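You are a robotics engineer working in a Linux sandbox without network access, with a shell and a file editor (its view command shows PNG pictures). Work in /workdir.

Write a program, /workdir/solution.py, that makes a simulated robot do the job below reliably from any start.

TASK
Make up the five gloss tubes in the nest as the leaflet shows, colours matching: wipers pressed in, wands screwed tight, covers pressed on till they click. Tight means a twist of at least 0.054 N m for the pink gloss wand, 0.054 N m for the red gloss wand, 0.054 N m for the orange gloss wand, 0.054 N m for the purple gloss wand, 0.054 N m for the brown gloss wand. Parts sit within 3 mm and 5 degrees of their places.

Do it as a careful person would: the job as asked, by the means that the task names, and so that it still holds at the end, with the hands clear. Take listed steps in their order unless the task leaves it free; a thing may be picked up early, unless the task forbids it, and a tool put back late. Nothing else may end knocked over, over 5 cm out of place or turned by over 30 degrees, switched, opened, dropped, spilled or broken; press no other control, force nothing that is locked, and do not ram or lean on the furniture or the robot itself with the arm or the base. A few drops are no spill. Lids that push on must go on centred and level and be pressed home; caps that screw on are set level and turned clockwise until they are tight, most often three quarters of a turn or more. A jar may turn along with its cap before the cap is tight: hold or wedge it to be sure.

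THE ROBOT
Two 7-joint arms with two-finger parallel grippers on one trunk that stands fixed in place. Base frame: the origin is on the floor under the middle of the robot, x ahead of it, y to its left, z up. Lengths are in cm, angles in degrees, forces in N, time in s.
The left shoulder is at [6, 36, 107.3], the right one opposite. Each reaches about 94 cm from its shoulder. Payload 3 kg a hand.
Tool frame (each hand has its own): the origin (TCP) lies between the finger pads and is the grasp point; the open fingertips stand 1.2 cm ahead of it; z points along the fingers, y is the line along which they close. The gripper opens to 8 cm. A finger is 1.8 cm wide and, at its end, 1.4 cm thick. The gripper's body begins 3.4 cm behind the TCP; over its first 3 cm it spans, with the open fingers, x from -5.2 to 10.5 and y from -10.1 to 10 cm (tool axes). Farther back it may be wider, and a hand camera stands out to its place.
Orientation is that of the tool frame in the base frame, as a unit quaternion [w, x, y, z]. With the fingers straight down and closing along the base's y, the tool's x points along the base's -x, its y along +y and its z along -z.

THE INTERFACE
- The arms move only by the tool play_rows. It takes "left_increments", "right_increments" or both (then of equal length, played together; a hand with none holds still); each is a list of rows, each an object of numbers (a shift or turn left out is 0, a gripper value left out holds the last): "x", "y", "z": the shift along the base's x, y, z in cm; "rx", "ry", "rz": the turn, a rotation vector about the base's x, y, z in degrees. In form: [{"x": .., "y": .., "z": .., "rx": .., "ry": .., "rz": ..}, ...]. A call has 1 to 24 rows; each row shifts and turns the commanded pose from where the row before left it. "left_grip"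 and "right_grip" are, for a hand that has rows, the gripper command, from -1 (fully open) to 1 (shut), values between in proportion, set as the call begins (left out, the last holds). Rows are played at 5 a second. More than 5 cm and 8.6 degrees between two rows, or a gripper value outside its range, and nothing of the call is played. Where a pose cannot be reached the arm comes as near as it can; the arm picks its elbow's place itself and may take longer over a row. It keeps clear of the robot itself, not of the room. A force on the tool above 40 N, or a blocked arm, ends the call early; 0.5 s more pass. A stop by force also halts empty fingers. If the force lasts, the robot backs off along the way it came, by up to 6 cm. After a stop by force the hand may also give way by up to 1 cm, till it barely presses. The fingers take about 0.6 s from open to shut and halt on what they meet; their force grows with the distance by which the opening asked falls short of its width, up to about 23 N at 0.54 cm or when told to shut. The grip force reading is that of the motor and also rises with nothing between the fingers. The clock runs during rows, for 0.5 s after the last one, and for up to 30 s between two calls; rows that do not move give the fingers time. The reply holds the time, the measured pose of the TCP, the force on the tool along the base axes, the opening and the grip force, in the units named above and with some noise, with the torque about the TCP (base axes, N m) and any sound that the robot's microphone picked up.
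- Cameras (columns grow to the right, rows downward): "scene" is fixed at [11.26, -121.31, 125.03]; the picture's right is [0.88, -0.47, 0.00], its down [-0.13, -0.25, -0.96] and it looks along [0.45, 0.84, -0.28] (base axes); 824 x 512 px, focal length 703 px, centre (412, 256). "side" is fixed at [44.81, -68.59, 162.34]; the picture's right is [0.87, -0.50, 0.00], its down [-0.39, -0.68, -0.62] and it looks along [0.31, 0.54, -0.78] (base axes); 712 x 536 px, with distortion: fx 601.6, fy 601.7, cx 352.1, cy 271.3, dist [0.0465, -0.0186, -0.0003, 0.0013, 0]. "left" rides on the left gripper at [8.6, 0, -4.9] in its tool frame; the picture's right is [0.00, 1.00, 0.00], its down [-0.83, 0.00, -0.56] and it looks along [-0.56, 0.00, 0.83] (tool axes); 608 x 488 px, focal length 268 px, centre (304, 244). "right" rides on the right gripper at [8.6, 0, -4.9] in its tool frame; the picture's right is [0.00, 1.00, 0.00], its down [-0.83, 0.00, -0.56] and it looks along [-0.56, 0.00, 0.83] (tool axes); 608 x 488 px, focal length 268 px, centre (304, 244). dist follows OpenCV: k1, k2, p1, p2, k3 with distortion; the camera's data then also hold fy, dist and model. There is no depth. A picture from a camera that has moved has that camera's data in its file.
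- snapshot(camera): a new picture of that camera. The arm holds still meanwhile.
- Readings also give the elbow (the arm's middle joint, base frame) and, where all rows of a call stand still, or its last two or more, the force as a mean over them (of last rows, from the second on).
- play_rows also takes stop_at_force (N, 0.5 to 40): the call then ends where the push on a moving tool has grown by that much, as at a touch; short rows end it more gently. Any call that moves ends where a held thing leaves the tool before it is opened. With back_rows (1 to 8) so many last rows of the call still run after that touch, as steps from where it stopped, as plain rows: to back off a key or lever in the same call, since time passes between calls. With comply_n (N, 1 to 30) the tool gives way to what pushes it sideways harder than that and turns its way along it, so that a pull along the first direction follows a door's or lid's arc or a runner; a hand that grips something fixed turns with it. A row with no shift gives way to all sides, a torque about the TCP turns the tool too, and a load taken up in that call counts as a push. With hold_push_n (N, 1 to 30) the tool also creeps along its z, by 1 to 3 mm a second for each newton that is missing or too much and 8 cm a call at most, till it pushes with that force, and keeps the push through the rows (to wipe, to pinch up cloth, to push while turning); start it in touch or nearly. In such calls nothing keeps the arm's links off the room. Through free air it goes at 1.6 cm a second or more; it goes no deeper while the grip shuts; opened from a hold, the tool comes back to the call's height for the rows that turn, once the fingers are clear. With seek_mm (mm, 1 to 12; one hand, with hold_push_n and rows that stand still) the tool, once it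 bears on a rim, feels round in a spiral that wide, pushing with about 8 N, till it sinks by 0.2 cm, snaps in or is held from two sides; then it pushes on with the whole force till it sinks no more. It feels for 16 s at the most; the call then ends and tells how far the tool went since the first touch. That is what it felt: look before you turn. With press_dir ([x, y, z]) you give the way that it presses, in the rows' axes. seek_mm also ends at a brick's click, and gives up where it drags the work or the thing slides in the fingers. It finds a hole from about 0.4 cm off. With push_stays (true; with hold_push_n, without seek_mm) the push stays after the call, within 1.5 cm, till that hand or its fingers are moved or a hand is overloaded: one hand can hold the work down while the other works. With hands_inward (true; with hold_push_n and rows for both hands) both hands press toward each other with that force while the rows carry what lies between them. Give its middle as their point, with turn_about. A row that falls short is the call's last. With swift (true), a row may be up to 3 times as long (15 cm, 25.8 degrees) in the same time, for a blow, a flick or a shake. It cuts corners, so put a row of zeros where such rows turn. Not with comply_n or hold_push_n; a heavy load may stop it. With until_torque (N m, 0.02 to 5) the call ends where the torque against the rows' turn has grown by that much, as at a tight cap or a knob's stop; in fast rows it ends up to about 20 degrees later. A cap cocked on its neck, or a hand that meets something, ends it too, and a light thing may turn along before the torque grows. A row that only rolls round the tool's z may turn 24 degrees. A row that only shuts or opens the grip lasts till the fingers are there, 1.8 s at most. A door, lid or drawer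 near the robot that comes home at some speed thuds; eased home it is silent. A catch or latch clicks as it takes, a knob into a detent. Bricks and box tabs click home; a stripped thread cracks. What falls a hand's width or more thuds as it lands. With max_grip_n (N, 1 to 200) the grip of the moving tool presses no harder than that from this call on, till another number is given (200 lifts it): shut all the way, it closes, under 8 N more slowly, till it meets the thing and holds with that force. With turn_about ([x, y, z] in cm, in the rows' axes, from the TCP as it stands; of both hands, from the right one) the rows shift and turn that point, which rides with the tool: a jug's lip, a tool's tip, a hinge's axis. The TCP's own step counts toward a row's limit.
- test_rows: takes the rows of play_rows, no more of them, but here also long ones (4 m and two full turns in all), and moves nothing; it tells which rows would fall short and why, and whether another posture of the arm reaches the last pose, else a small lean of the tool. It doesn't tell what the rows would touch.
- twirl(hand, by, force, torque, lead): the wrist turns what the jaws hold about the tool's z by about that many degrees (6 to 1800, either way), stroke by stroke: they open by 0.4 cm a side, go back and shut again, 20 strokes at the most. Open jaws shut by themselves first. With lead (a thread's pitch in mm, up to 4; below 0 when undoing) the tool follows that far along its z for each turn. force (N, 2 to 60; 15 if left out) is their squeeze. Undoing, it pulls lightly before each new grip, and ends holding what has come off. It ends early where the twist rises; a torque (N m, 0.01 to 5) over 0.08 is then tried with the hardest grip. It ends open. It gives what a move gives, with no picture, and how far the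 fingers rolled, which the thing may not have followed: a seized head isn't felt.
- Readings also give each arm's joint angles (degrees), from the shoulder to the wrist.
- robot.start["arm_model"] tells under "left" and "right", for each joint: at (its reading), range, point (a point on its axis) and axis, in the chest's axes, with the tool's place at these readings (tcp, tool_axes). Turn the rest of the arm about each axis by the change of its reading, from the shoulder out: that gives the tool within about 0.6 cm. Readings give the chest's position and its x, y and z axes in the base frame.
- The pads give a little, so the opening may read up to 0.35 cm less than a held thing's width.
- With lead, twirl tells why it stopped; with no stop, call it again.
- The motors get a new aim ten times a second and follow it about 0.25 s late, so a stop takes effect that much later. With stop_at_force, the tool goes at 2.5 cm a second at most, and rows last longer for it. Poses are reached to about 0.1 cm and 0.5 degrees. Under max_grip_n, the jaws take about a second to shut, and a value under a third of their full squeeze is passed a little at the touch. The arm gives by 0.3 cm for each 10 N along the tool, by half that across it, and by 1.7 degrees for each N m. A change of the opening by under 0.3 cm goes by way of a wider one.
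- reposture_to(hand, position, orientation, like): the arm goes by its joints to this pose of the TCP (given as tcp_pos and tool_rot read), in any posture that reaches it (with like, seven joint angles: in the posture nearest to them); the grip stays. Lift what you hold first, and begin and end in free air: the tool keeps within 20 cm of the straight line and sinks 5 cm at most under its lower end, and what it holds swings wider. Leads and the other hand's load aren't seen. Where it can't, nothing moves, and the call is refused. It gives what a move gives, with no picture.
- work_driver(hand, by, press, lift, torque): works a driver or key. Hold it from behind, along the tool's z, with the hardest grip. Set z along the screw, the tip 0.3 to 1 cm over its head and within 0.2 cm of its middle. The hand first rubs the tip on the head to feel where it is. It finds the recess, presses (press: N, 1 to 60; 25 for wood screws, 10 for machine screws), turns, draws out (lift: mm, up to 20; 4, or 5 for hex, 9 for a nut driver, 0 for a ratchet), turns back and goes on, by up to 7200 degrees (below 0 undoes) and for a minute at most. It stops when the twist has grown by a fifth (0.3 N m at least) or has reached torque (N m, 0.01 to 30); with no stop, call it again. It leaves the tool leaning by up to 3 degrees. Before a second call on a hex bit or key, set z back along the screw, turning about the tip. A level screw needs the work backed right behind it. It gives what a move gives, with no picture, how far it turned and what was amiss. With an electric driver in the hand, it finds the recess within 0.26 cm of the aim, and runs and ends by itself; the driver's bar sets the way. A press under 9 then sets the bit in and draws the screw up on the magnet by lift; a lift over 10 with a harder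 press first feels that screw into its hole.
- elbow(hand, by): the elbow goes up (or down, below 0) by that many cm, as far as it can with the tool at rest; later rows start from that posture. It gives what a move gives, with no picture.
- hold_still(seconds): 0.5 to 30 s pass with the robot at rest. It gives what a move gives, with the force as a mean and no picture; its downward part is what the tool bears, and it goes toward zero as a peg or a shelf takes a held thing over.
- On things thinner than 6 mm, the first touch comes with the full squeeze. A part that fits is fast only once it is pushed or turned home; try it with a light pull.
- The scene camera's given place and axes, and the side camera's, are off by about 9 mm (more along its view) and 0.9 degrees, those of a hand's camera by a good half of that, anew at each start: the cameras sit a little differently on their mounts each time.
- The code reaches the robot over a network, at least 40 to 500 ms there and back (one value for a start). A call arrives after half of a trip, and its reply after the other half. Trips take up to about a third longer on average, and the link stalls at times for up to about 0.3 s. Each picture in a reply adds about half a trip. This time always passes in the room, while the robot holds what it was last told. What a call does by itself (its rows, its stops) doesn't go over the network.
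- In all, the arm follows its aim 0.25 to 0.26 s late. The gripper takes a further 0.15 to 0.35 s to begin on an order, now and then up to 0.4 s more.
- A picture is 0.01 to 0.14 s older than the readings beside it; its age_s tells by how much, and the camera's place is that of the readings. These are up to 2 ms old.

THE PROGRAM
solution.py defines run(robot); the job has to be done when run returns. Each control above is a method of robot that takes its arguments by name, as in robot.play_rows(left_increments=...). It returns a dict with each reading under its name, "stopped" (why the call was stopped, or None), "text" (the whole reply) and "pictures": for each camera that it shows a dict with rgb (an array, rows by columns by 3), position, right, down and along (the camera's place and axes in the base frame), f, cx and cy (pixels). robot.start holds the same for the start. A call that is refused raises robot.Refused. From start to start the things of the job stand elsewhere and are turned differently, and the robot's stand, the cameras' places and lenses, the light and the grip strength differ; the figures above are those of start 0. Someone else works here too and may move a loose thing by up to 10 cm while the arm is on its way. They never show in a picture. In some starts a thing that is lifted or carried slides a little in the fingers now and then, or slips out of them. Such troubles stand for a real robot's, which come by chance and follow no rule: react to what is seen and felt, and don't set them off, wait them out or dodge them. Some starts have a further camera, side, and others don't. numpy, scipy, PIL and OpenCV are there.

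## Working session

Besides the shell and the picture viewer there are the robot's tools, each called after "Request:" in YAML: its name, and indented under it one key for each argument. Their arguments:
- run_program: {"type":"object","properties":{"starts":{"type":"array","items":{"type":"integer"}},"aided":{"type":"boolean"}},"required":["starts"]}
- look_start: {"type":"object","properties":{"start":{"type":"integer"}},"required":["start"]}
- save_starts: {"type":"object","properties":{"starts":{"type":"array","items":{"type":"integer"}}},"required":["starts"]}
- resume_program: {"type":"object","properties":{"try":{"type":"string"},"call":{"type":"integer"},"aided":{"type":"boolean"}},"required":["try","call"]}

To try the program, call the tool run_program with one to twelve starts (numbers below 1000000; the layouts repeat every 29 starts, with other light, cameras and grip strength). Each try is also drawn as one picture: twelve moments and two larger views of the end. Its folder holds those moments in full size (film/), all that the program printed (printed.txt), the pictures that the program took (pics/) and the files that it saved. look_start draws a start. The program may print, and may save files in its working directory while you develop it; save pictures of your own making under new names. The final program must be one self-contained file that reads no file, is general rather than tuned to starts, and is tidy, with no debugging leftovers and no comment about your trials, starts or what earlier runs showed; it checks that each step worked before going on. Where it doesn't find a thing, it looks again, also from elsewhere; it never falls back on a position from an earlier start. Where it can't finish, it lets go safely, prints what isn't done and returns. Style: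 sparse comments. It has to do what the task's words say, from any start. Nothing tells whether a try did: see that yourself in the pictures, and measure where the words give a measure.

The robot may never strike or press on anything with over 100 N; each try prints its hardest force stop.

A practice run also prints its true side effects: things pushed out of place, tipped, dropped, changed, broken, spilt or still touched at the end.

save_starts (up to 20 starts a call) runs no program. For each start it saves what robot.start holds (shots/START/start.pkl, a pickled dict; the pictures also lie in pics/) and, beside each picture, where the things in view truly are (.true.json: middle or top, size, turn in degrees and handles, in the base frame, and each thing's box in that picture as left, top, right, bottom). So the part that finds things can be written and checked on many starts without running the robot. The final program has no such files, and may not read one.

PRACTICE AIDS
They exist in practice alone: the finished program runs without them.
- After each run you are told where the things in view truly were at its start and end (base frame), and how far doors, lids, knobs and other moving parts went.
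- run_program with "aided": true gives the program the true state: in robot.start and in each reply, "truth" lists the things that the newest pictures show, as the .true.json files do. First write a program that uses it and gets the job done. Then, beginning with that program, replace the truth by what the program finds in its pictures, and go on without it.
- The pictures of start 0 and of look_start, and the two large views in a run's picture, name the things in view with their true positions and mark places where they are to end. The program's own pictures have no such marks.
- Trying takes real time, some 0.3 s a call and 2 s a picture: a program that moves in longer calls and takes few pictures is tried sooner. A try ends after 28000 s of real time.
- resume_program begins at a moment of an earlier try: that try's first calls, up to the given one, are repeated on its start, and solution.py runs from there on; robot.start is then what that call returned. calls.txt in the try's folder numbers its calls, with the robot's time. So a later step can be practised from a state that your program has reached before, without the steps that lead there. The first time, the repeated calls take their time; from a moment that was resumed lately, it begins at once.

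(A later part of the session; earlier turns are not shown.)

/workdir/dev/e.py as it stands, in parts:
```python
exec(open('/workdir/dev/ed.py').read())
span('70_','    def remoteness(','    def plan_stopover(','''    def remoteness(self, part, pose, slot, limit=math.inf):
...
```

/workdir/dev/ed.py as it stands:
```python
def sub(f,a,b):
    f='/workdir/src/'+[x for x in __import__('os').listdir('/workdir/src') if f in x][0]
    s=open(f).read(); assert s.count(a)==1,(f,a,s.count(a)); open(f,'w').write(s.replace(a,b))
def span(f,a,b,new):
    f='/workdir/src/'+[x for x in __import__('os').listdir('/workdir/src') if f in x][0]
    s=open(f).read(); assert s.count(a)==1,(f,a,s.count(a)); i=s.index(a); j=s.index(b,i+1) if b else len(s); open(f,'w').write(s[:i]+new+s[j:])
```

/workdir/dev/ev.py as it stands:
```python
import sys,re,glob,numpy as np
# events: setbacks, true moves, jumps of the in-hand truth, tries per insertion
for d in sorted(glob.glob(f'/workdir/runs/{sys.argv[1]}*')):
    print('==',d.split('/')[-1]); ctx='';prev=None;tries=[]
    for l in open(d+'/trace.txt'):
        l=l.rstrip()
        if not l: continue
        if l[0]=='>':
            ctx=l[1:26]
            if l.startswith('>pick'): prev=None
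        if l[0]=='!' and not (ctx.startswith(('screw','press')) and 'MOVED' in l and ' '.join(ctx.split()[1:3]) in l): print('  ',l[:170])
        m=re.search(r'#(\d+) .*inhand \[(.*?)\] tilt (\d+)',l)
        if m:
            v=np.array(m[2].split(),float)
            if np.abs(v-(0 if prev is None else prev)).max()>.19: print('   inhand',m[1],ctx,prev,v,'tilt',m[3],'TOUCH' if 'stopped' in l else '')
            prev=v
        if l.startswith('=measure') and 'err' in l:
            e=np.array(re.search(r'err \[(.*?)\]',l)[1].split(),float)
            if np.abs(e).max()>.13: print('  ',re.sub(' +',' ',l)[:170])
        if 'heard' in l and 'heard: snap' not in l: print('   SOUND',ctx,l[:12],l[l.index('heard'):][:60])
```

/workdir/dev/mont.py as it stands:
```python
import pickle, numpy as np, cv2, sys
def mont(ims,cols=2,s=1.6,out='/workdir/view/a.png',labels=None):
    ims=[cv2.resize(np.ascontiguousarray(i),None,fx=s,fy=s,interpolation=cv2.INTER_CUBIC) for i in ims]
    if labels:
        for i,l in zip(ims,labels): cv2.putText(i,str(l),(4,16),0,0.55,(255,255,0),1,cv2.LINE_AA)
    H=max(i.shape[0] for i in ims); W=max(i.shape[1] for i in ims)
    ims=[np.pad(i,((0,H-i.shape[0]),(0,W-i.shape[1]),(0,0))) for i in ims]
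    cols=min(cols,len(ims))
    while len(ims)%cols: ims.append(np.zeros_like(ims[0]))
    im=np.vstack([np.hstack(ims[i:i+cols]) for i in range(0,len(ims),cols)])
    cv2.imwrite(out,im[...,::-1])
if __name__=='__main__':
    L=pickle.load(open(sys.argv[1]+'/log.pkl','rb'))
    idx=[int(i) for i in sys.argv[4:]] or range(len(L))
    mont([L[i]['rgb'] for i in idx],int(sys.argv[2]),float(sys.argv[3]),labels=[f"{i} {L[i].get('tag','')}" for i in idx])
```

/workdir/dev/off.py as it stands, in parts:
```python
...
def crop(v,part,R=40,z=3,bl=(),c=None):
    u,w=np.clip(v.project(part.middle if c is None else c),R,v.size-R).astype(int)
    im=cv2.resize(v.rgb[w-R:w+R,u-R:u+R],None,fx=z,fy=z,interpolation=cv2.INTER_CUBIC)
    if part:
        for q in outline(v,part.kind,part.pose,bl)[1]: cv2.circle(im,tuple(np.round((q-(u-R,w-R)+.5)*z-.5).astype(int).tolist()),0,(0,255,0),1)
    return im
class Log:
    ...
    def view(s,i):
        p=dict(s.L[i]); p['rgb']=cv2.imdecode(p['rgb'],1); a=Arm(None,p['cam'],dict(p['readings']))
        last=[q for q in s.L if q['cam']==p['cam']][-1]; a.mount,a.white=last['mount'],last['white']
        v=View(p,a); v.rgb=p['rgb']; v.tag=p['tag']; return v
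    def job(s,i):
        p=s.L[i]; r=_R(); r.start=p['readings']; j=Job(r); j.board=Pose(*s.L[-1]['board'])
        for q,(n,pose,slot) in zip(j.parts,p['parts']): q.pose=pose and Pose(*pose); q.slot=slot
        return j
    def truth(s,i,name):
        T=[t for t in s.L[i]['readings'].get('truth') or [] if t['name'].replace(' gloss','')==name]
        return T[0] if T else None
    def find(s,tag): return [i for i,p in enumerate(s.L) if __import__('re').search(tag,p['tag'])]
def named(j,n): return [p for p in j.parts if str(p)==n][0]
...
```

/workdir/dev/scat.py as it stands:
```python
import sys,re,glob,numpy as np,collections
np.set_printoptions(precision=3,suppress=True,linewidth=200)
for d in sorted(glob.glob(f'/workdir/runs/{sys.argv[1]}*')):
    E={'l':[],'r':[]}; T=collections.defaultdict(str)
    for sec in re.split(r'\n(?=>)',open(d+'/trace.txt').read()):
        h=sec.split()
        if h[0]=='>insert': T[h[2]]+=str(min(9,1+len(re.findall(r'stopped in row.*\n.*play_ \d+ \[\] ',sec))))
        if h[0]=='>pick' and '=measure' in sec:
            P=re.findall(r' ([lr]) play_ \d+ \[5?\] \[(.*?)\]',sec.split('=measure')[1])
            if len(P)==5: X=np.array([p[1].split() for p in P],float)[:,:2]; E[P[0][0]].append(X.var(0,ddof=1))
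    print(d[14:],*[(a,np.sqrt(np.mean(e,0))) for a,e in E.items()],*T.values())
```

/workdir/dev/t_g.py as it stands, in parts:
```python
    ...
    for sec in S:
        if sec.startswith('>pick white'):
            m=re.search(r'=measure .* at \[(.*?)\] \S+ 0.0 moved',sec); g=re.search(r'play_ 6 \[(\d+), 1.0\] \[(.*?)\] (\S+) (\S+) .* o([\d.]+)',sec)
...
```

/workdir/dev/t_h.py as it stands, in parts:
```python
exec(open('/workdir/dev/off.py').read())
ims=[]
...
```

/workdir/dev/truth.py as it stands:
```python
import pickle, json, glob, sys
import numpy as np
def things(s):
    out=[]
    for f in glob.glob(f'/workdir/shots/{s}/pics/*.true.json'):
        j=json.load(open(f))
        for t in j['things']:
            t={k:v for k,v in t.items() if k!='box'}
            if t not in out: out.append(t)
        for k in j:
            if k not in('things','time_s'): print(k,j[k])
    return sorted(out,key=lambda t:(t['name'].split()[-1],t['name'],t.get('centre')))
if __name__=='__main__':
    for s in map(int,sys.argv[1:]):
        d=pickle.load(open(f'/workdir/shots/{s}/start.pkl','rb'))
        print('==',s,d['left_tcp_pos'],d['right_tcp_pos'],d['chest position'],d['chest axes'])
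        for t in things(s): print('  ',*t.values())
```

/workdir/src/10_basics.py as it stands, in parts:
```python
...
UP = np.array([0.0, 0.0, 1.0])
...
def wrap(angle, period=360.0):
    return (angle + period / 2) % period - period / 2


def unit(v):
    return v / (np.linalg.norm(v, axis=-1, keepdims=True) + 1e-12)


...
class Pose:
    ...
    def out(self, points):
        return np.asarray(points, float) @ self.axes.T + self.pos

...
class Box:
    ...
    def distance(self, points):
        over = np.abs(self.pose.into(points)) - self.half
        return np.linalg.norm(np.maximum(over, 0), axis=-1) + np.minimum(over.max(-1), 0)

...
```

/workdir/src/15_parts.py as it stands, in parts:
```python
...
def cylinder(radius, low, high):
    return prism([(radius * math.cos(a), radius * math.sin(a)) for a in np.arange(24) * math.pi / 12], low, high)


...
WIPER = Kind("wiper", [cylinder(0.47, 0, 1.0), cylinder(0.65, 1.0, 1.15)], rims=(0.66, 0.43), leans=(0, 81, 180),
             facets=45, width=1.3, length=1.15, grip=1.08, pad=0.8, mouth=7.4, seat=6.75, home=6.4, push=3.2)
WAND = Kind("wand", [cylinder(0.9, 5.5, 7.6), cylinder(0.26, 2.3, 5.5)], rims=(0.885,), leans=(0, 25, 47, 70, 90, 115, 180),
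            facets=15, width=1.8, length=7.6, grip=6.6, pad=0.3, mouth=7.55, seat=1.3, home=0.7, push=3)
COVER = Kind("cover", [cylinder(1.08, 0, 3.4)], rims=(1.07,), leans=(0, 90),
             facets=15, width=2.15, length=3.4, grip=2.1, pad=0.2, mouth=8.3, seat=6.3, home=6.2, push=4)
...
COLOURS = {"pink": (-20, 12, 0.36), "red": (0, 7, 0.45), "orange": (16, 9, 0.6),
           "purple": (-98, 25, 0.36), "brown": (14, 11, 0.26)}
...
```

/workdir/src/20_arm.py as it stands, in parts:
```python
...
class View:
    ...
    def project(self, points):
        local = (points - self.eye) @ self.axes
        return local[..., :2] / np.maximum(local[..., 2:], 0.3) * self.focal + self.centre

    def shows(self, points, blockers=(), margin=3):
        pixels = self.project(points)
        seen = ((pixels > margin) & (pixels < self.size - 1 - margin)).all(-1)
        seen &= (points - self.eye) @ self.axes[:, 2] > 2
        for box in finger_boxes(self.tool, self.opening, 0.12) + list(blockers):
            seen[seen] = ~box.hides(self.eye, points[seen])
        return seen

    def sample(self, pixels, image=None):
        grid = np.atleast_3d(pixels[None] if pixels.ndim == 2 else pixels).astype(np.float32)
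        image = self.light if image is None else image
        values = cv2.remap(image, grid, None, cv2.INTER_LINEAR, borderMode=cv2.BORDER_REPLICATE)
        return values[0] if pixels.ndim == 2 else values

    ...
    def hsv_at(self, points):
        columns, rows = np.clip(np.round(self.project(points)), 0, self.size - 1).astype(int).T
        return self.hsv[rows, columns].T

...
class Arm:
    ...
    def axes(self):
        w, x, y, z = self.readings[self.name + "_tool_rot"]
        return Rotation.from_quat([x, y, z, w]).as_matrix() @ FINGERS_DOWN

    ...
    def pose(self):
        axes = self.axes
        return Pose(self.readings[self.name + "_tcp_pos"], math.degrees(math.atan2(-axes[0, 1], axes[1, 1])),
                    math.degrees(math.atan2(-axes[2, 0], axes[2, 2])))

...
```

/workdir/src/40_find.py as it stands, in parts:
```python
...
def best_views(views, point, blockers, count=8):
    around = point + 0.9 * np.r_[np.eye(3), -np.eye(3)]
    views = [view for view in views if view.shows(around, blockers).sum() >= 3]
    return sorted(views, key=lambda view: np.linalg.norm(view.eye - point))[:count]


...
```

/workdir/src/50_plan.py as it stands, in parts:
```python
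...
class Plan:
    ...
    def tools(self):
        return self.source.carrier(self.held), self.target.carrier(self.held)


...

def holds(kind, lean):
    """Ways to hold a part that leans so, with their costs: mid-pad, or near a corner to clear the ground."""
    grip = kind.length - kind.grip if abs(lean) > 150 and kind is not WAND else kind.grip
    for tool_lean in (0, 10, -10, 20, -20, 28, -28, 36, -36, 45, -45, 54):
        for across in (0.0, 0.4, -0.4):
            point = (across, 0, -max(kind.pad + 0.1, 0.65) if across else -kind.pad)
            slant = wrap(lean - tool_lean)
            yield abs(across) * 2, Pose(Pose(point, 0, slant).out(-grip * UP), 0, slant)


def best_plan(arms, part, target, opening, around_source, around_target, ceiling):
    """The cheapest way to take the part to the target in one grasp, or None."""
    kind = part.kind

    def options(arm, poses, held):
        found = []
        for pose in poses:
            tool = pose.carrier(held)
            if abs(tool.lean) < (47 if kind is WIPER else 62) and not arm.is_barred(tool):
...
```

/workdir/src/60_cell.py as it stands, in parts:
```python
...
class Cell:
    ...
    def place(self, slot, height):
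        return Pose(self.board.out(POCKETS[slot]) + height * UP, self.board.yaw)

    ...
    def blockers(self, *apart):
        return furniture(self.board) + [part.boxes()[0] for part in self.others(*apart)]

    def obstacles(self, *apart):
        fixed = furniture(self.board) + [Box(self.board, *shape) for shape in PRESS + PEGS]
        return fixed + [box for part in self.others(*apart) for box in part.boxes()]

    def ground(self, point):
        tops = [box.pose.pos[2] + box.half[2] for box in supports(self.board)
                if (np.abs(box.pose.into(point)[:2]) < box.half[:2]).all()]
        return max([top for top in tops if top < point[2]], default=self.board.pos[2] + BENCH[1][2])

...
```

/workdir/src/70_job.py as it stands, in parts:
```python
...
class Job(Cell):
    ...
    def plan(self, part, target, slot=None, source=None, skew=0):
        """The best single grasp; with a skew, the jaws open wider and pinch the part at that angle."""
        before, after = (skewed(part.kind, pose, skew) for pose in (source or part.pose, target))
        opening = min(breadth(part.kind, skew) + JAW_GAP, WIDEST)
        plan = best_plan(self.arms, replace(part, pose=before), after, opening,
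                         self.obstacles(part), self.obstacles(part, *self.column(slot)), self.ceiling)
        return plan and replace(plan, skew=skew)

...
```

```bash
cd /workdir; ls runs/028_start55; cat runs/028_start55/printed.txt | tail -5; tail -3 runs/028_start55/trace.txt | cut -c1-200; tail -3 runs/028_start55/calls.txt | cut -c1-200; tail -3 runs/028_start8/trace.txt | cut -c1-200; free -m; cat /sys/fs/cgroup/memory.max /sys/fs/cgroup/memory.events /sys/fs/cgroup/memory.peak 2>/dev/null; python dev/ev.py 028; python dev/scat.py 028
```

```text
calls.txt
film
film.png
pics
printed.txt
solution.py
trace.txt
   #54 t58.5 r play_ 10 [0.25] [ 55.17 -23.44  93.26] -179.9 21.8 F[-0.1, 0.9, 0.5] T-0.01 o3.03 
   #55 pic 17
>identify  
53 55.9 s test_rows
54 58.5 s play_rows
55 58.5 s snapshot
   #54 t77.6 r play_ 10 [0.25] [ 60.29 -23.97  92.81] -180.0 22.3 F[-0.2, 0.4, -0.3] T-0.02 o3.01 
   #55 pic 17
>identify  
               total        used        free      shared  buff/cache   available
Mem:            3984         401        3223          13         598        3583
Swap:              0           0           0
== 028_start11
   inhand 145 insert orange tube 2 left [-0.06 -0.01 -0.02] [ -9.54   5.56 -17.95] tilt 74 TOUCH
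   !insert orange tube 2: it slipped out of the fingers
   !SLID brown cover [ 0.11 -0.02 -1.93] -3.3
   !MOVED #827 orange cover [64.6, -13.0, 77.6] 0 -> [58.6, -6.3, 77.0] 90
   !pick orange cover: the fingers did not close on it
== 028_start12
   !choose 3: no hand can get at it
   !MOVED #772 orange cover [44.0, -14.9, 77.6] 0 -> [47.5, -9.0, 77.6] 180
   !pick orange cover: the fingers did not close on it
   !choose 3: no hand can get at it
   !insert orange cover 2: it would not go in
   !choose 3: no hand can get at it
   !insert orange cover 2: it would not go in
   !choose 3: no hand can get at it
   !insert orange cover 2: it would not go in
== 028_start14
   inhand 633 pick pink wand right skew None [ 0.08 -0.03 -0.36] tilt 1 
   !SLID pink wand [ 0.05  0.01 -0.35] -0.3
   inhand 641 insert pink wand 0 right  [ 0.07 -0.01 -0.38] [0.04 0.01 0.  ] tilt 1 
== 028_start16
== 028_start17
== 028_start19
   !pick brown tube: it is no longer where it was
   !choose 2: no hand can get at it
   !choose 2: no hand can get at it
   !choose 2: no hand can get at it
   !choose 2: no hand can get at it
== 028_start27
== 028_start42
   !fasten red wand: it does not get tight
== 028_start5
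   !MOVED #879 pink cover [44.8, -27.1, 77.6] 0 -> [45.1, -32.3, 77.6] 0
   !pick pink cover: the fingers did not close on it
== 028_start54
   =measure orange cover True agree 0.94 at [ 39.54 -29.84 76.17] 180.1 93.0 moved [-0. -0.04 0.09] -0.5 err [ 0.05 -0.14 -0.02]
== 028_start55
== 028_start8
028_start11 ('l', array([0.062, 0.062])) ('r', array([3.47 , 8.081])) 111111 12111 11111 11111
028_start12 ('l', array([0.916, 5.52 ])) ('r', array([0.054, 0.069])) 11112 11111 11111 111999
028_start14 ('l', array([0.057, 0.055])) ('r', array([0.053, 0.074])) 11111 11111 11111 11111
028_start16 ('l', array([0.071, 0.075])) ('r', array([0.076, 0.059])) 11111 11111 11111 12111
028_start17 ('l', array([0.068, 0.051])) ('r', array([0.056, 0.055])) 11211 11121 11111 11111
028_start19 ('l', array([0.083, 0.084])) ('r', array([0.076, 0.07 ])) 11212 21111 11111 1111
028_start27 ('l', array([0.071, 0.073])) ('r', array([0.061, 0.039])) 11111 21111 11111 11111
028_start42 ('l', array([0.064, 0.055])) ('r', array([0.073, 0.074])) 11111 21111 11111 11111
028_start5 ('l', array([0.054, 0.051])) ('r', array([0.783, 9.256])) 11111 11111 11111 11111
028_start54 ('l', array([0.091, 0.078])) ('r', array([0.079, 0.103])) 11121 11111 11111 21111
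028_start55 ('l', np.float64(nan)) ('r', np.float64(nan))
028_start8 ('l', np.float64(nan)) ('r', np.float64(nan))
numpy/_core/fromnumeric.py:3860: RuntimeWarning: Mean of empty slice.
  return _methods._mean(a, axis=axis, dtype=dtype,
numpy/_core/_methods.py:144: RuntimeWarning: invalid value encountered in scalar divide
  ret = ret.dtype.type(ret / rcount)
```

```bash
cd /workdir && dmesg 2>/dev/null | tail -3; cat dev/off.py dev/tr.py; grep -E '^= ' runs/028_start12/trace.txt | cut -c1-100 | tail -7;  grep -E '^= .*cover' runs/028_start19/trace.txt | cut -c1-100; grep -nE '^(>pick|=measure|>insert|!)' runs/028_start12/trace.txt | grep -i 'orange cover' | cut -c1-200
```

```text
import glob, sys, pickle, time, json
sys.path.insert(0,'/workdir/dev')
from mont import mont
for f in sorted(glob.glob('/workdir/src/*.py')): exec(compile(open(f).read(),f,'exec'))
np.set_printoptions(precision=2,suppress=True,linewidth=160)

from truth import things
def load(path):
    L=pickle.load(open(path+'/log.pkl','rb'))
    readings=dict(L[0]['readings'])
    arms={n:Arm(None,n,readings) for n in('left','right')}
    views=[]
    for p in L:
        readings.update(p['readings']); v=View(p,arms[p['cam']]); v.rgb=p['rgb']; v.tag=p.get('tag',''); views.append(v)
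    return L,arms,views
def true_things(L):
    out={}
    for p in L:
        for t in p['readings'].get('truth') or []:
            out[(t['name'],tuple(t['centre']) if t['name']=='wiper' else 0)]=t
    return list(out.values())
def true_board(T):
    r=[t for t in T if t['name']=='red gloss wand'][0]['centre']
    return np.array([r[0]+10,r[1]+21.5,75.9])
SURVEYS=[0,1,6,9,10,13,15,18,20,21,25,26]
KIND={k.name:k for k in KINDS}
def true_pose(t):
    k=KIND[t['name'].split()[-1]]
    p=Pose(t['centre'],t['yaw'],t['tilt']); return k,Pose(p.out((0,0,-k.length/2)),p.yaw,p.lean)
def prepared(s):
    L,arms,views=load(f'/workdir/runs/011_start{s}')
    b,m=calibrate(views,guess_board(views[:2]),[3,2,1.2,.6,.25,.12,.08])
    return L,arms,views,b
class _R: pass
def job_for(L,arms,b):
    r=_R(); r.start=L[0]['readings']; j=Job(r); j.arms=list(arms.values()); j.board=b; return j
def crop(v,part,R=40,z=3,bl=(),c=None):
    u,w=np.clip(v.project(part.middle if c is None else c),R,v.size-R).astype(int)
    im=cv2.resize(v.rgb[w-R:w+R,u-R:u+R],None,fx=z,fy=z,interpolation=cv2.INTER_CUBIC)
    if part:
        for q in outline(v,part.kind,part.pose,bl)[1]: cv2.circle(im,tuple(np.round((q-(u-R,w-R)+.5)*z-.5).astype(int).tolist()),0,(0,255,0),1)
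    return im
class Log:
    def __init__(s,run):
        s.L=pickle.load(open(f'/workdir/runs/{run}/log.pkl','rb'))
    def view(s,i):
        p=dict(s.L[i]); p['rgb']=cv2.imdecode(p['rgb'],1); a=Arm(None,p['cam'],dict(p['readings']))
        last=[q for q in s.L if q['cam']==p['cam']][-1]; a.mount,a.white=last['mount'],last['white']
        v=View(p,a); v.rgb=p['rgb']; v.tag=p['tag']; return v
    def job(s,i):
        p=s.L[i]; r=_R(); r.start=p['readings']; j=Job(r); j.board=Pose(*s.L[-1]['board'])
        for q,(n,pose,slot) in zip(j.parts,p['parts']): q.pose=pose and Pose(*pose); q.slot=slot
        return j
    def truth(s,i,name):
        T=[t for t in s.L[i]['readings'].get('truth') or [] if t['name'].replace(' gloss','')==name]
        return T[0] if T else None
    def find(s,tag): return [i for i,p in enumerate(s.L) if __import__('re').search(tag,p['tag'])]
def named(j,n): return [p for p in j.parts if str(p)==n][0]
def show_fit(v,part,bl,R=70,z=3):
    im=crop(v,part,R,z,bl); u,w=np.clip(v.project(part.middle),R,v.size-R).astype(int)
    for m,c in((measure_outline,(255,255,0)),(measure_rims,(0,255,255))):
        for q in m(v,part,bl,.08)[1]: cv2.circle(im,tuple(np.round((q-(u-R,w-R)+.5)*z-.5).astype(int).tolist()),1,c,-1)
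    return im
def saved_job(s):
    rd,b,ps=pickle.load(open(f'/workdir/dev/job{s}.pkl','rb')); r=_R(); r.start=rd; j=Job(r); j.board=Pose(*b)
    for p,q in zip(j.parts,ps): p.pose=Pose(*q)
    return j
import sys,re
# usage: tr.py run [section regex] [occurrence] ; without regex: summary
L=[l for l in open(f'/workdir/runs/{sys.argv[1]}/trace.txt').read().splitlines() if l]
def short(l):
    l=re.sub(r'stopped in row (\d+) \(\w+ hand\): the force on the tool changed by as much as was asked; the commanded pose[^;]*?(?= heard| inhand|$)',r'TOUCH\1',l)
    l=re.sub(r'stops so far: \d+, the hardest at \d+ N','',l).replace('play_ ','').replace('the commanded pose is now the measured one','').replace(', ',',')
    return re.sub(r' +',' ',l).replace('[ ','[').replace(' ]',']')[:int(__import__('os').environ.get('W',260))]
if len(sys.argv)==2:
    for l in L:
        if l[0] in '>!' or l.startswith('=measure'): print(short(l))
elif sys.argv[2].isdigit():
    n=0
    for l in L:
        m=re.match(r' +#(\d+)',l)
        if m: n=int(m[1])
        if int(sys.argv[2])<=n<=int(sys.argv[3]): print(short(l))
else:
    n=0;on=False
    for l in L:
        if l[0]=='>':
            on=bool(re.search(sys.argv[2],l)); n+=on
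            if len(sys.argv)>3: on=on and str(n) in sys.argv[3:]
        if on and not re.search(r'play_ 2 \[\]',l): print(short(l))
= orange cover [-11.52 -13.92  -0.  ] 0 0
= purple cover [ -0.53 -17.73  -0.01] 0 0
= brown cover [ 14.4  -40.92  -0.9 ] 0 0
= orange cover [-8.05 -8.03  0.04] 0 0
= orange cover [-7.96 -7.95  0.02] 0 0
= orange cover [-8.06 -8.05  0.03] 0 0
= orange cover [-7.92 -8.22  0.02] 0 0
= pink cover [-14.92  -8.81  -0.01] 0 0
= red cover [ 9.41 -1.68 -0.01] 0 0
= orange cover [  1.49 -16.5   -0.  ] 0 0
= purple cover [ -8.84 -13.8   -0.01] 0 0
= brown cover [ -0.51 -26.39   0.  ] 0 0
733:>pick orange cover left skew 0 cost 0.4 from [ 44.01 -14.88  78.18] 315 0 to [57.52 -0.96 85.29] 285 0
738:=measure orange cover True agree 0.96 at [ 43.99 -14.83  75.88] 0.0 0.0 moved [-0.01  0.05  0.  ] 0.0 err [-0.01  0.07 -0.02]
740:!MOVED #772 orange cover [44.0, -14.9, 77.6] 0 -> [47.5, -9.0, 77.6] 180
746:!pick orange cover: the fingers did not close on it
902:>pick orange cover right skew 0 cost 0.1 from [47.47 -8.99 78.23] 45 0 to [57.52 -0.96 85.29] 75 0
907:=measure orange cover True agree 0.95 at [47.48 -8.99 75.93] 0.0 0.0 moved [0.01 0.   0.  ] 0.0 err [-0.02  0.01  0.03]
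915:>insert orange cover 2 right skew 0 cost 0.1 from [47.47 -8.99 78.23] 45 0 to [57.52 -0.96 85.29] 75 0
973:!insert orange cover 2: it would not go in
1076:>pick orange cover right skew 0 cost 0.1 from [47.56 -8.91 78.21] 45 0 to [57.52 -0.96 85.29] 75 0
1081:=measure orange cover True agree 0.97 at [47.56 -8.9  75.92] 0.0 0.0 moved [0.   0.02 0.01] 0.0 err [0.06 0.   0.02]
1089:>insert orange cover 2 right skew 0 cost 0.1 from [47.56 -8.91 78.21] 45 0 to [57.52 -0.96 85.29] 75 0
1143:!insert orange cover 2: it would not go in
1246:>pick orange cover right skew 0 cost 0.1 from [47.47 -9.01 78.22] 45 0 to [57.52 -0.96 85.29] 75 0
1251:=measure orange cover True agree 0.95 at [47.49 -8.99 75.92] 0.0 0.0 moved [0.03 0.02 0.01] 0.0 err [-0.01  0.01  0.02]
1259:>insert orange cover 2 right skew 0 cost 0.1 from [47.47 -9.01 78.22] 45 0 to [57.52 -0.96 85.29] 75 0
1313:!insert orange cover 2: it would not go in
```

View /workdir/runs/028_start12/film.png

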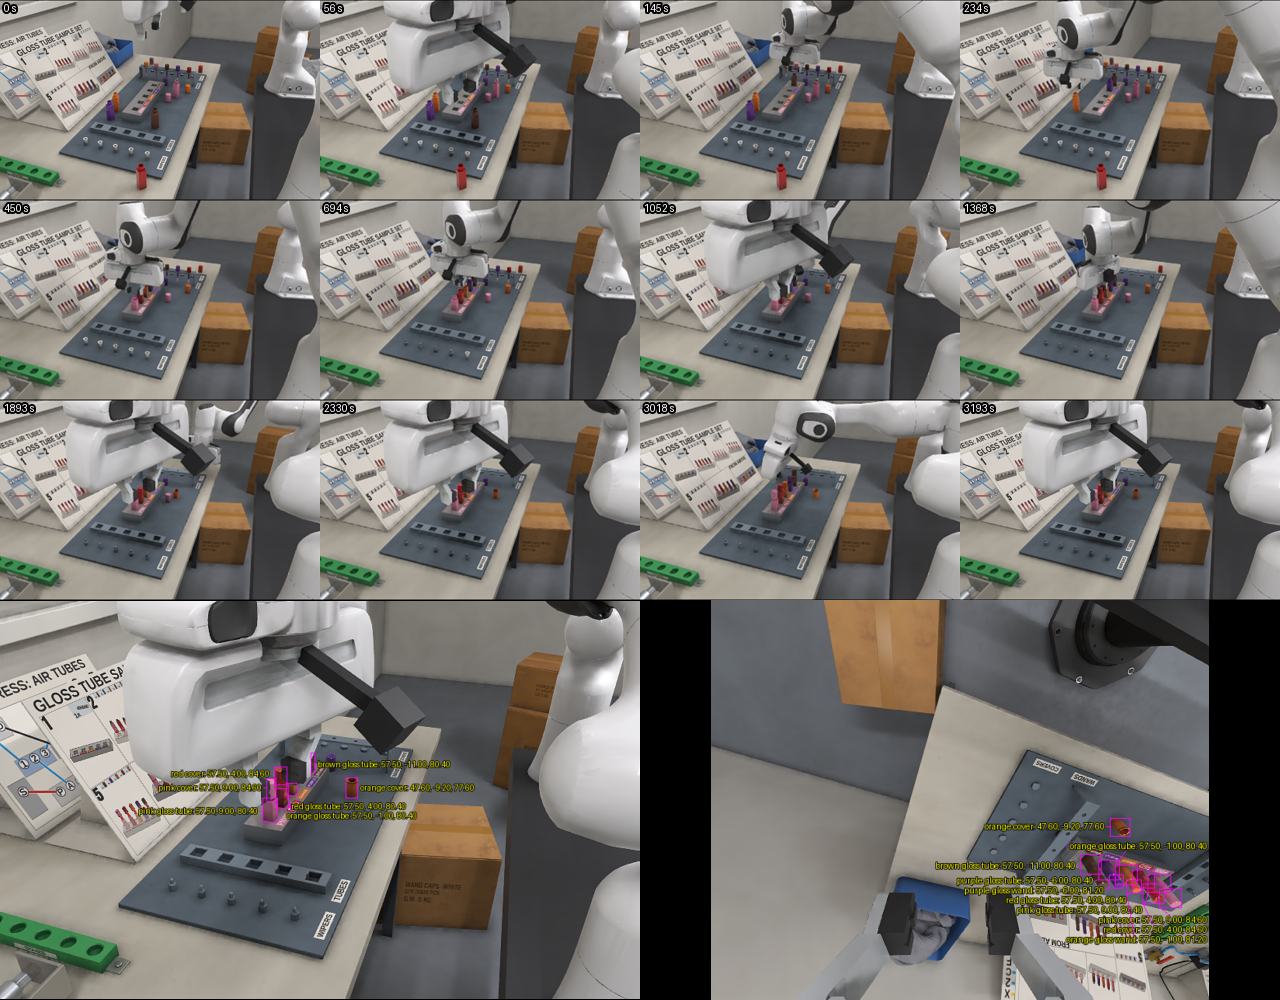

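```bash
cd /workdir && cat > /tmp/t1.py <<'EOF'
exec(open('/workdir/dev/off.py').read())
for run,name,slot in (('028_start12','purple cover',3),('028_start19','orange cover',2)):
    L=Log(run)
    for tag in ('pick .* tube','pick white','pick .* wand','pick .* cover','inspect|survey'):
        i=L.find(tag)[0 if 'pick' in tag else -1]; j=L.job(i); p=named(j,name)
        pl=j.plan(p,j.place(slot,COVER.seat),slot); q=j.plan(p,p.pose)
        print(run,tag,[x and (x.arm.name,round(x.cost,1),x.tools[0].pos,x.tools[0].yaw,x.tools[0].lean) for x in (pl,q)])
EOF
python /tmp/t1.py; ls dev; cat dev/truth.py | head -40
```

```text
028_start12 pick .* tube [('right', np.float64(4.0), array([ 54.99, -18.65,  78.18]), 90.0, 10.0), ('right', np.float64(5.9), array([ 54.99, -18.84,  78.73]), 90.0, 20.0)]
028_start12 pick white [('right', np.float64(6.8), array([ 54.99, -18.97,  78.69]), 90.0, 10.0), ('right', np.float64(11.1), array([ 54.99, -18.97,  78.69]), 90.0, 10.0)]
028_start12 pick .* wand [('right', np.float64(7.6), array([ 54.99, -18.97,  78.69]), 90.0, 10.0), ('right', np.float64(12.7), array([ 54.99, -18.97,  78.69]), 90.0, 10.0)]
028_start12 pick .* cover [('right', np.float64(7.4), array([ 54.99, -18.97,  78.69]), 90.0, 10.0), ('right', np.float64(12.3), array([ 54.99, -18.97,  78.69]), 90.0, 10.0)]
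028_start12 inspect|survey [None, None]
028_start19 pick .* tube [('right', np.float64(3.0), array([ 57. , -17.9,  78.6]), 90.0, 0.0), ('right', np.float64(5.1), array([ 57. , -17.9,  78.6]), 90.0, 0.0)]
028_start19 pick white [('right', np.float64(5.1), array([ 57. , -17.9,  78.6]), 90.0, 0.0), ('right', np.float64(9.3), array([ 57. , -17.9,  78.6]), 90.0, 0.0)]
028_start19 pick .* wand [('right', np.float64(6.3), array([ 57. , -17.9,  78.6]), 90.0, 0.0), ('right', np.float64(11.7), array([ 57. , -17.9,  78.6]), 90.0, 0.0)]
028_start19 pick .* cover [('right', np.float64(6.2), array([ 57. , -17.9,  78.6]), 90.0, 0.0), ('right', np.float64(11.5), array([ 57. , -17.9,  78.6]), 90.0, 0.0)]
028_start19 inspect|survey [None, None]
ba0.py
ba1.py
base.py
cal0.pkl
col.pkl
drop_tail.py
drops.py
e.py
ed.py
ev.py
force_tail.py
grip_tail.py
hand_data.py
job0.pkl
job1.pkl
job10.pkl
job13.pkl
job15.pkl
job18.pkl
job20.pkl
job21.pkl
job25.pkl
job26.pkl
job6.pkl
job9.pkl
lash_tail.py
mini.py
miss_tail.py
mkjobs.py
mont.py
off.py
p_bore.py
reach_tail.py
scat.py
stats.py
survey_tail.py
t_a.py
t_b.py
t_c.py
t_cal.py
t_cal2.py
t_cal3.py
t_col.py
t_cov.py
t_d.py
t_e.py
t_f.py
t_find.py
t_g.py
t_h.py
t_hand.py
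t_id.py
t_id2.py
t_lie.py
t_mask.py
t_miss.py
t_plan.py
t_reach.py
t_shape.py
t_stop.py
t_wgrip.py
t_wip.py
t_wip2.py
t_wire.py
tail.py
tools_show.py
tr.py
truth.py
wire.py
wire_model.py
import pickle, json, glob, sys
import numpy as np
def things(s):
    out=[]
    for f in glob.glob(f'/workdir/shots/{s}/pics/*.true.json'):
        j=json.load(open(f))
        for t in j['things']:
            t={k:v for k,v in t.items() if k!='box'}
            if t not in out: out.append(t)
        for k in j:
            if k not in('things','time_s'): print(k,j[k])
    return sorted(out,key=lambda t:(t['name'].split()[-1],t['name'],t.get('centre')))
if __name__=='__main__':
    for s in map(int,sys.argv[1:]):
        d=pickle.load(open(f'/workdir/shots/{s}/start.pkl','rb'))
        print('==',s,d['left_tcp_pos'],d['right_tcp_pos'],d['chest position'],d['chest axes'])
        for t in things(s): print('  ',*t.values())
```

```bash
cd /workdir && cat > /tmp/e2.py <<'EOF'
exec(open('/workdir/dev/ed.py').read())
span('50_', "def holds(kind, lean):", "def best_plan(", '''def holds(kind, lean):
    """Ways to hold a part that leans so, with their costs: mid-pad, near a corner, or by the fingertips."""
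    grip = kind.length - kind.grip if abs(lean) > 150 and kind is not WAND else kind.grip
    spots = [(0, 0, kind.pad)] + [(0.8, across, max(kind.pad + 0.1, 0.65)) for across in (0.4, -0.4)]
    if kind is not WIPER and lean % 180 == 0:
        spots += [(3 + abs(across), across, 1.25) for across in (0, 0.4, -0.4)]
    for tool_lean in (0, 10, -10, 20, -20, 28, -28, 36, -36, 45, -45, 54):
        slant = wrap(lean - tool_lean)
        for cost, across, ahead in spots:
            yield cost, Pose(Pose((across, 0, -ahead), 0, slant).out(-grip * UP), 0, slant)


''')
EOF
python /tmp/e2.py; cat > dev/t_map.py <<'EOF'
exec(open('/workdir/dev/off.py').read())
L=Log('028_start19'); i=L.find(sys.argv[1])[0 if 'pick' in sys.argv[1] else -1]; j=L.job(i); p=named(j,'orange cover')
for q in j.parts:
    if q.slot is None and q is not p: q.pose=None
for y in np.arange(-9,-30,-1.5):
    row=''
    for x in np.arange(-16,19,2):
        c=j.board.out((x,y,0.5)); p.pose=Pose((c[0],c[1],j.ground(c)))
        if min(b.distance(p.middle+UP*.8) for b in j.obstacles(p))<1.5: row+='  #'; continue
        pl=j.plan(p,j.place(2,COVER.seat),2)
        row+=f'{pl.cost:3.0f}' if pl else '  X'
    print(f'{y:6.1f}',row)
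EOF
(python dev/t_map.py 'pick .* cover' > /tmp/m1 &  python dev/t_map.py survey > /tmp/m2; wait; cat /tmp/m1 /tmp/m2)
```

```text
  -9.0   1  0  0  0  0  0  5  #  #  #  #  #  5  0  0  0  1  2
 -10.5   1  0  0  0  0  1 11  #  #  #  #  # 12  1  0  0  0  2
 -12.0   0  0  0  0  0  2  7  #  #  #  #  #  6  2  0  0  1  2
 -13.5   0  0  0  0  0  1  3  #  #  #  #  #  3  2  1  1  0  2
 -15.0   0  1  1  1  1  1  1  2  6  X  #  2  1  1  2  1  1  2
 -16.5   0  1  1  1  1  1  1  2  5  6  5  2  1  1  2  1  1  2
 -18.0   1  2  3  3  3  3  3  3  4  4  4  3  3  3  4  2  4  4
 -19.5   1  #  #  #  #  #  #  #  #  #  #  #  #  #  #  #  1  4
 -21.0   1  #  #  #  #  #  #  #  #  #  #  #  #  #  #  #  3  2
 -22.5   3  #  #  #  #  #  #  #  #  #  #  #  #  #  #  #  1  4
 -24.0   3  #  #  #  #  #  #  #  #  #  #  #  #  #  #  4  3  2
 -25.5   2  1  2  2  2  2  2  2  2  2  2  2  2  2  2  1  1  1
 -27.0   0  1  1  1  1  1  1  1  1  1  1  1  1  1  1  1  1  0
 -28.5   0  1  1  1  1  1  1  1  1  1  1  1  1  1  1  0  0  0
  -9.0   1  0  0  0  0  0  5  #  #  #  #  #  5  0  0  0  1  2
 -10.5   1  0  0  0  0  1 12  #  #  #  #  # 13  1  0  0  0  2
 -12.0   0  0  0  0  1  2  8  #  #  #  #  #  8  2  0  0  1  2
 -13.5   0  0  0  0  0  1  4  #  #  #  #  #  4  2  2  1  0  2
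 -15.0   0  1  1  1  1  1  1  2  X  X  #  2  2  1  2  1  1  2
 -16.5   0  1  1  1  1  1  1  2  5  7  6  2  1  1  2  1  1  2
 -18.0   1  2  3  3  3  3  3  4  4  4  4  4  3  3  4  2  4  4
 -19.5   1  #  #  #  #  #  #  #  #  #  #  #  #  #  #  #  1  4
 -21.0   1  #  #  #  #  #  #  #  #  #  #  #  #  #  #  #  3  2
 -22.5   3  #  #  #  #  #  #  #  #  #  #  #  #  #  #  #  1  4
 -24.0   3  #  #  #  #  #  #  #  #  #  #  #  #  #  #  4  3  2
 -25.5   2  1  2  2  2  2  2  2  2  2  2  2  2  2  2  1  1  1
 -27.0   0  1  1  1  1  1  1  1  1  1  1  1  1  1  1  1  1  0
 -28.5   0  1  1  1  1  1  1  1  1  1  1  1  1  1  1  0  0  0
```

```bash
cd /workdir && cat dev/mont.py; cat > /tmp/t2.py <<'EOF'
exec(open('/workdir/dev/off.py').read())
L=Log('028_start12'); ims=[]
idx=L.find('pick orange cover')
for i in idx[:4]:
    v=L.view(i); p=named(L.job(i),'orange cover'); ims.append(crop(v,None,36,4,c=p.middle))
for n in('pink','red','brown'):
    i=L.find(f'pick {n} cover')[0]; v=L.view(i); p=named(L.job(i),n+' cover'); ims.append(crop(v,None,36,4,c=p.middle))
i=L.find(f'pick brown cover')[1]; v=L.view(i); ims.append(crop(v,None,36,4,c=p.middle))
cv2.imwrite('/workdir/view/cov.png',np.vstack([np.hstack(ims[:4]),np.hstack(ims[4:])])[...,::-1])
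EOF
python /tmp/t2.py
```

```text
import pickle, numpy as np, cv2, sys
def mont(ims,cols=2,s=1.6,out='/workdir/view/a.png',labels=None):
    ims=[cv2.resize(np.ascontiguousarray(i),None,fx=s,fy=s,interpolation=cv2.INTER_CUBIC) for i in ims]
    if labels:
        for i,l in zip(ims,labels): cv2.putText(i,str(l),(4,16),0,0.55,(255,255,0),1,cv2.LINE_AA)
    H=max(i.shape[0] for i in ims); W=max(i.shape[1] for i in ims)
    ims=[np.pad(i,((0,H-i.shape[0]),(0,W-i.shape[1]),(0,0))) for i in ims]
    cols=min(cols,len(ims))
    while len(ims)%cols: ims.append(np.zeros_like(ims[0]))
    im=np.vstack([np.hstack(ims[i:i+cols]) for i in range(0,len(ims),cols)])
    cv2.imwrite(out,im[...,::-1])
if __name__=='__main__':
    L=pickle.load(open(sys.argv[1]+'/log.pkl','rb'))
    idx=[int(i) for i in sys.argv[4:]] or range(len(L))
    mont([L[i]['rgb'] for i in idx],int(sys.argv[2]),float(sys.argv[3]),labels=[f"{i} {L[i].get('tag','')}" for i in idx])
```

View /workdir/view/cov.png

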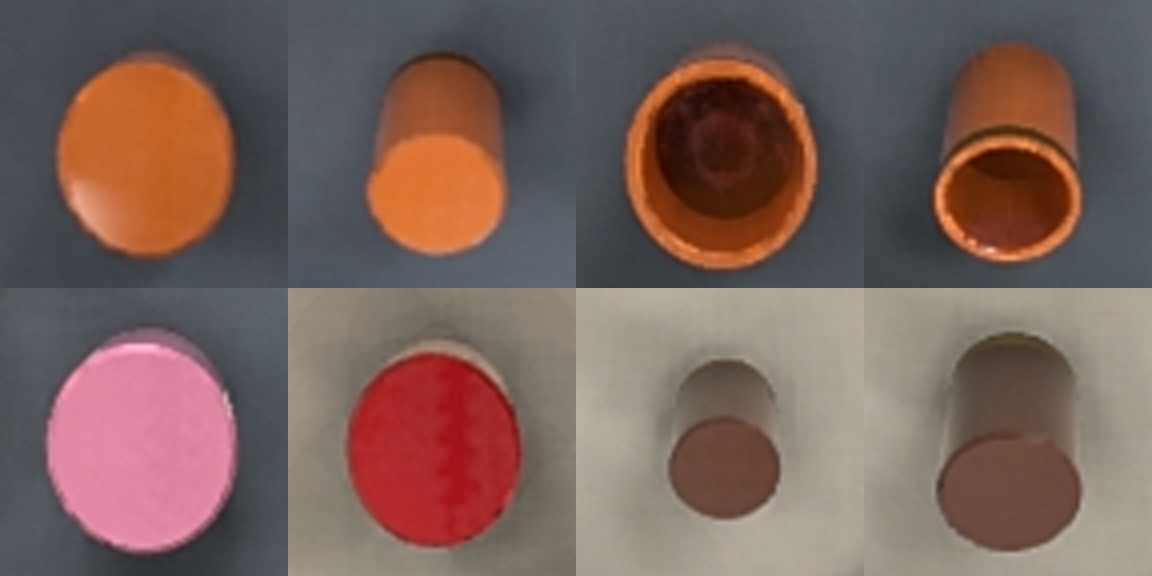

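```bash
cd /workdir && ls runs/*/log.pkl | cut -d/ -f2 | tr '\n' ' '; du -sh runs; df -h /workdir | tail -1; cat > /tmp/t3.py <<'EOF'
exec(open('/workdir/dev/off.py').read())
def cues(part,views,blockers):
    ring = cylinder(part.kind.width / 2, 0.27, part.kind.length - 0.27)
    points, facing = part.pose.out(ring), unit(ring * (1, 1, 0)) @ part.pose.axes.T
    leads = [np.zeros(2)]; H=[[np.zeros(2)],[np.zeros(2)]]
    for view in views:
        seen = view.shows(points, blockers) & ((unit(view.eye - points) * facing).sum(1) > 0.35)
        golden = np.clip(wrap(view.hsv_at(points)[0] - COLOURS[part.colour][0]), 0, 20).reshape(2, -1)
        leads.append((golden[0] - golden[1])[seen.reshape(2, -1).all(0)])
        for k,(h,f) in enumerate(((0,-1),(3.4,1))):
            hole,rim=(part.pose.out(cylinder(r,h,h)) for r in (0.4,0.96))
            seen=view.shows(rim,blockers)&(f*unit(view.eye-rim)@part.pose.axes[:,2]>.45)
            d,l=(np.log(view.sample(view.project(c)).max(1)+.005) for c in(hole,rim))
            H[k].append(np.tanh(2*(l-d))[seen])
    return np.array([np.concatenate(x).mean() for x in [leads]+H])
import os
up=[]
for f in sorted(glob.glob('/workdir/runs/'+sys.argv[1]+'*/log.pkl')):
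    run=f.split('/')[-2]; L=Log(run); groups=[(k,[i for i,_ in g]) for k,g in itertools.groupby(enumerate(L.L),lambda x:x[1]['tag'])]
    for tag,idx in groups:
        if tag.startswith('survey'): sv=idx[-16:]
        if tag.startswith('pick') and 'cover' in tag:
            n=tag[5:]; j=L.job(idx[0]); p=named(j,n); bl=j.blockers(p); t=L.truth(idx[0],n)
            a=cues(p,best_views([L.view(i) for i in sv],p.middle,bl),bl); b=cues(p,[L.view(i) for i in idx],bl)
            if p.pose.lean==0 and (not t or t['tilt']==0): up.append(np.r_[a,b])
            if p.pose.lean or t and t['tilt'] or max(a[2],b[2])>.2: print(run,n,round(p.pose.lean),t and t['tilt'],a,b)
print(len(up),'\n',np.percentile(up,[0,5,50,95,100],axis=0))
EOF
(python /tmp/t3.py 017 > /tmp/m1 2>&1 &  python /tmp/t3.py '02[08]' > /tmp/m2 2>&1; wait; cat /tmp/m1 /tmp/m2)
```

```text
003_start0 004_start0 005_start0 006_start0 007_start0 008_start0 009_start0 010_start0 011_start0 011_start1 011_start10 011_start13 011_start15 011_start18 011_start20 011_start21 011_start25 011_start26 011_start6 011_start9 013_start18 013_start21 013_start6 015_start29 015_start30 015_start35 015_start44 015_start47 015_start49 015_start53 015_start57 017_start58 017_start59 017_start63 017_start67 017_start69 017_start72 017_start76 017_start78 017_start80 017_start81 017_start82 017_start86 018_start2 018_start3 018_start4 018_start7 019_start31 019_start32 019_start33 019_start86 020_start31 020_start32 020_start36 020_start37 020_start39 020_start86 021_start36 021_start63 021_start72 022_start3 022_start37 028_start11 028_start12 028_start14 028_start16 028_start17 028_start19 028_start27 028_start42 028_start5 028_start54 6.1G	runs
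/dev/vda        252G  7.7G   74G  10% /
017_start58 pink cover 91 90 [13.2   0.52  0.  ] [17.  0.  0.]
017_start58 pink cover -90 90 [ 0.   -0.03  0.  ] [15.39  0.    0.  ]
017_start59 brown cover 91 None [17.03  0.91  0.  ] [15.93  0.    0.  ]
017_start63 brown cover 92 None [14.44  0.93  0.  ] [17.54  0.    0.  ]
017_start67 brown cover 92 None [14.82  0.91  0.  ] [18.51  0.    0.  ]
017_start76 purple cover 90 None [13.74  0.42  0.  ] [14.96  0.33  0.  ]
017_start76 purple cover 90 None [ 0.   -0.02  0.01] [16.77  0.    0.  ]
017_start76 orange cover 90 90 [7.18 0.71 0.  ] [10.16  0.   -0.14]
017_start76 orange cover -90 90 [ 0.   -0.   -0.02] [2.58 0.   0.  ]
017_start78 brown cover 91 None [14.1  0.9  0. ] [3.64 0.26 0.  ]
017_start78 purple cover 90 None [13.9  0.9  0. ] [14.87  0.    0.  ]
017_start78 brown cover 91 None [12.56  0.91  0.  ] [17.31  0.57  0.  ]
017_start78 brown cover 90 None [ 0.   -0.16 -0.11] [17.37  0.    0.  ]
017_start80 brown cover 91 None [14.28  0.21  0.  ] [18.32  0.    0.  ]
017_start81 purple cover 92 None [16.42  0.78  0.  ] [18.  0.  0.]
017_start82 orange cover 90 90 [8.62 0.49 0.  ] [13.91  0.   -0.05]
017_start82 orange cover -89 90 [5.71 0.07 0.  ] [ 8.97  0.   -0.03]
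017_start82 purple cover 90 None [19.1   0.5   0.23] [18.95  0.    0.  ]
017_start82 purple cover -90 None [ 0.   -0.01  0.  ] [18.5  0.   0. ]
017_start82 orange cover -88 90 [7.43 0.46 0.  ] [ 8.43  0.   -0.22]
017_start86 pink cover 90 90 [15.99  0.88  0.  ] [12.17  0.    0.  ]
017_start86 pink cover 90 90 [15.99  0.88  0.  ] [13.14  0.    0.  ]
017_start86 pink cover 90 90 [15.99  0.88  0.  ] [12.75  0.    0.  ]
017_start86 pink cover 90 90 [15.99  0.88  0.  ] [12.84  0.    0.  ]
52 
 [[ 0.09  0.   -0.37  0.    0.   -0.3 ]
 [ 0.28  0.   -0.35  0.    0.   -0.22]
 [ 8.38  0.   -0.25 11.39  0.   -0.06]
 [16.46  0.   -0.09 16.1   0.    0.04]
 [17.79  0.    0.02 16.84  0.    0.13]]
020_start37 red cover 91 90 [15.09  0.   -0.14] [18.89  0.    0.  ]
020_start37 red cover -90 90 [ 0.   -0.01 -0.02] [17.32  0.    0.  ]
020_start37 red cover 90 90 [16.57  0.39 -0.03] [19.13  0.    0.  ]
020_start37 red cover 90 90 [17.5   0.64  0.12] [18.4  0.   0. ]
020_start37 red cover -90 90 [ 0.   -0.04  0.  ] [18.  0.  0.]
020_start86 pink cover 89 90 [16.93  0.89  0.  ] [14.33  0.   -0.14]
020_start86 pink cover -90 90 [0.   0.05 0.  ] [17.66  0.    0.  ]
020_start86 brown cover 180 None [16.16  0.94  0.  ] [0.   0.83 0.  ]
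020_start86 brown cover 90 None [16.6   0.65  0.42] [17.64  0.    0.  ]
020_start86 brown cover 90 None [ 0.42  0.69 -0.14] [13.39  0.    0.  ]
028_start11 orange cover 91 90 [6.26 0.37 0.43] [11.09  0.    0.  ]
028_start12 orange cover 0 180 [-1.11  0.    0.98] [0.   0.   0.94]
028_start12 orange cover 0 180 [-2.09  0.    0.98] [-0.06  0.    0.97]
028_start12 orange cover 0 180 [-1.31  0.    0.96] [-0.13  0.    0.98]
028_start5 brown cover 91 None [13.27  0.85  0.  ] [17.8  0.   0. ]
028_start54 orange cover 91 90 [9.72 0.87 0.  ] [11.32  0.    0.  ]
70 
 [[-1.76  0.   -0.43 -1.47  0.   -0.25]
 [ 1.09  0.   -0.39 -0.1   0.   -0.22]
 [ 9.34  0.   -0.25  3.36  0.   -0.08]
 [17.03  0.   -0.12 12.68  0.    0.06]
 [17.52  0.   -0.01 14.56  0.    0.08]]
```

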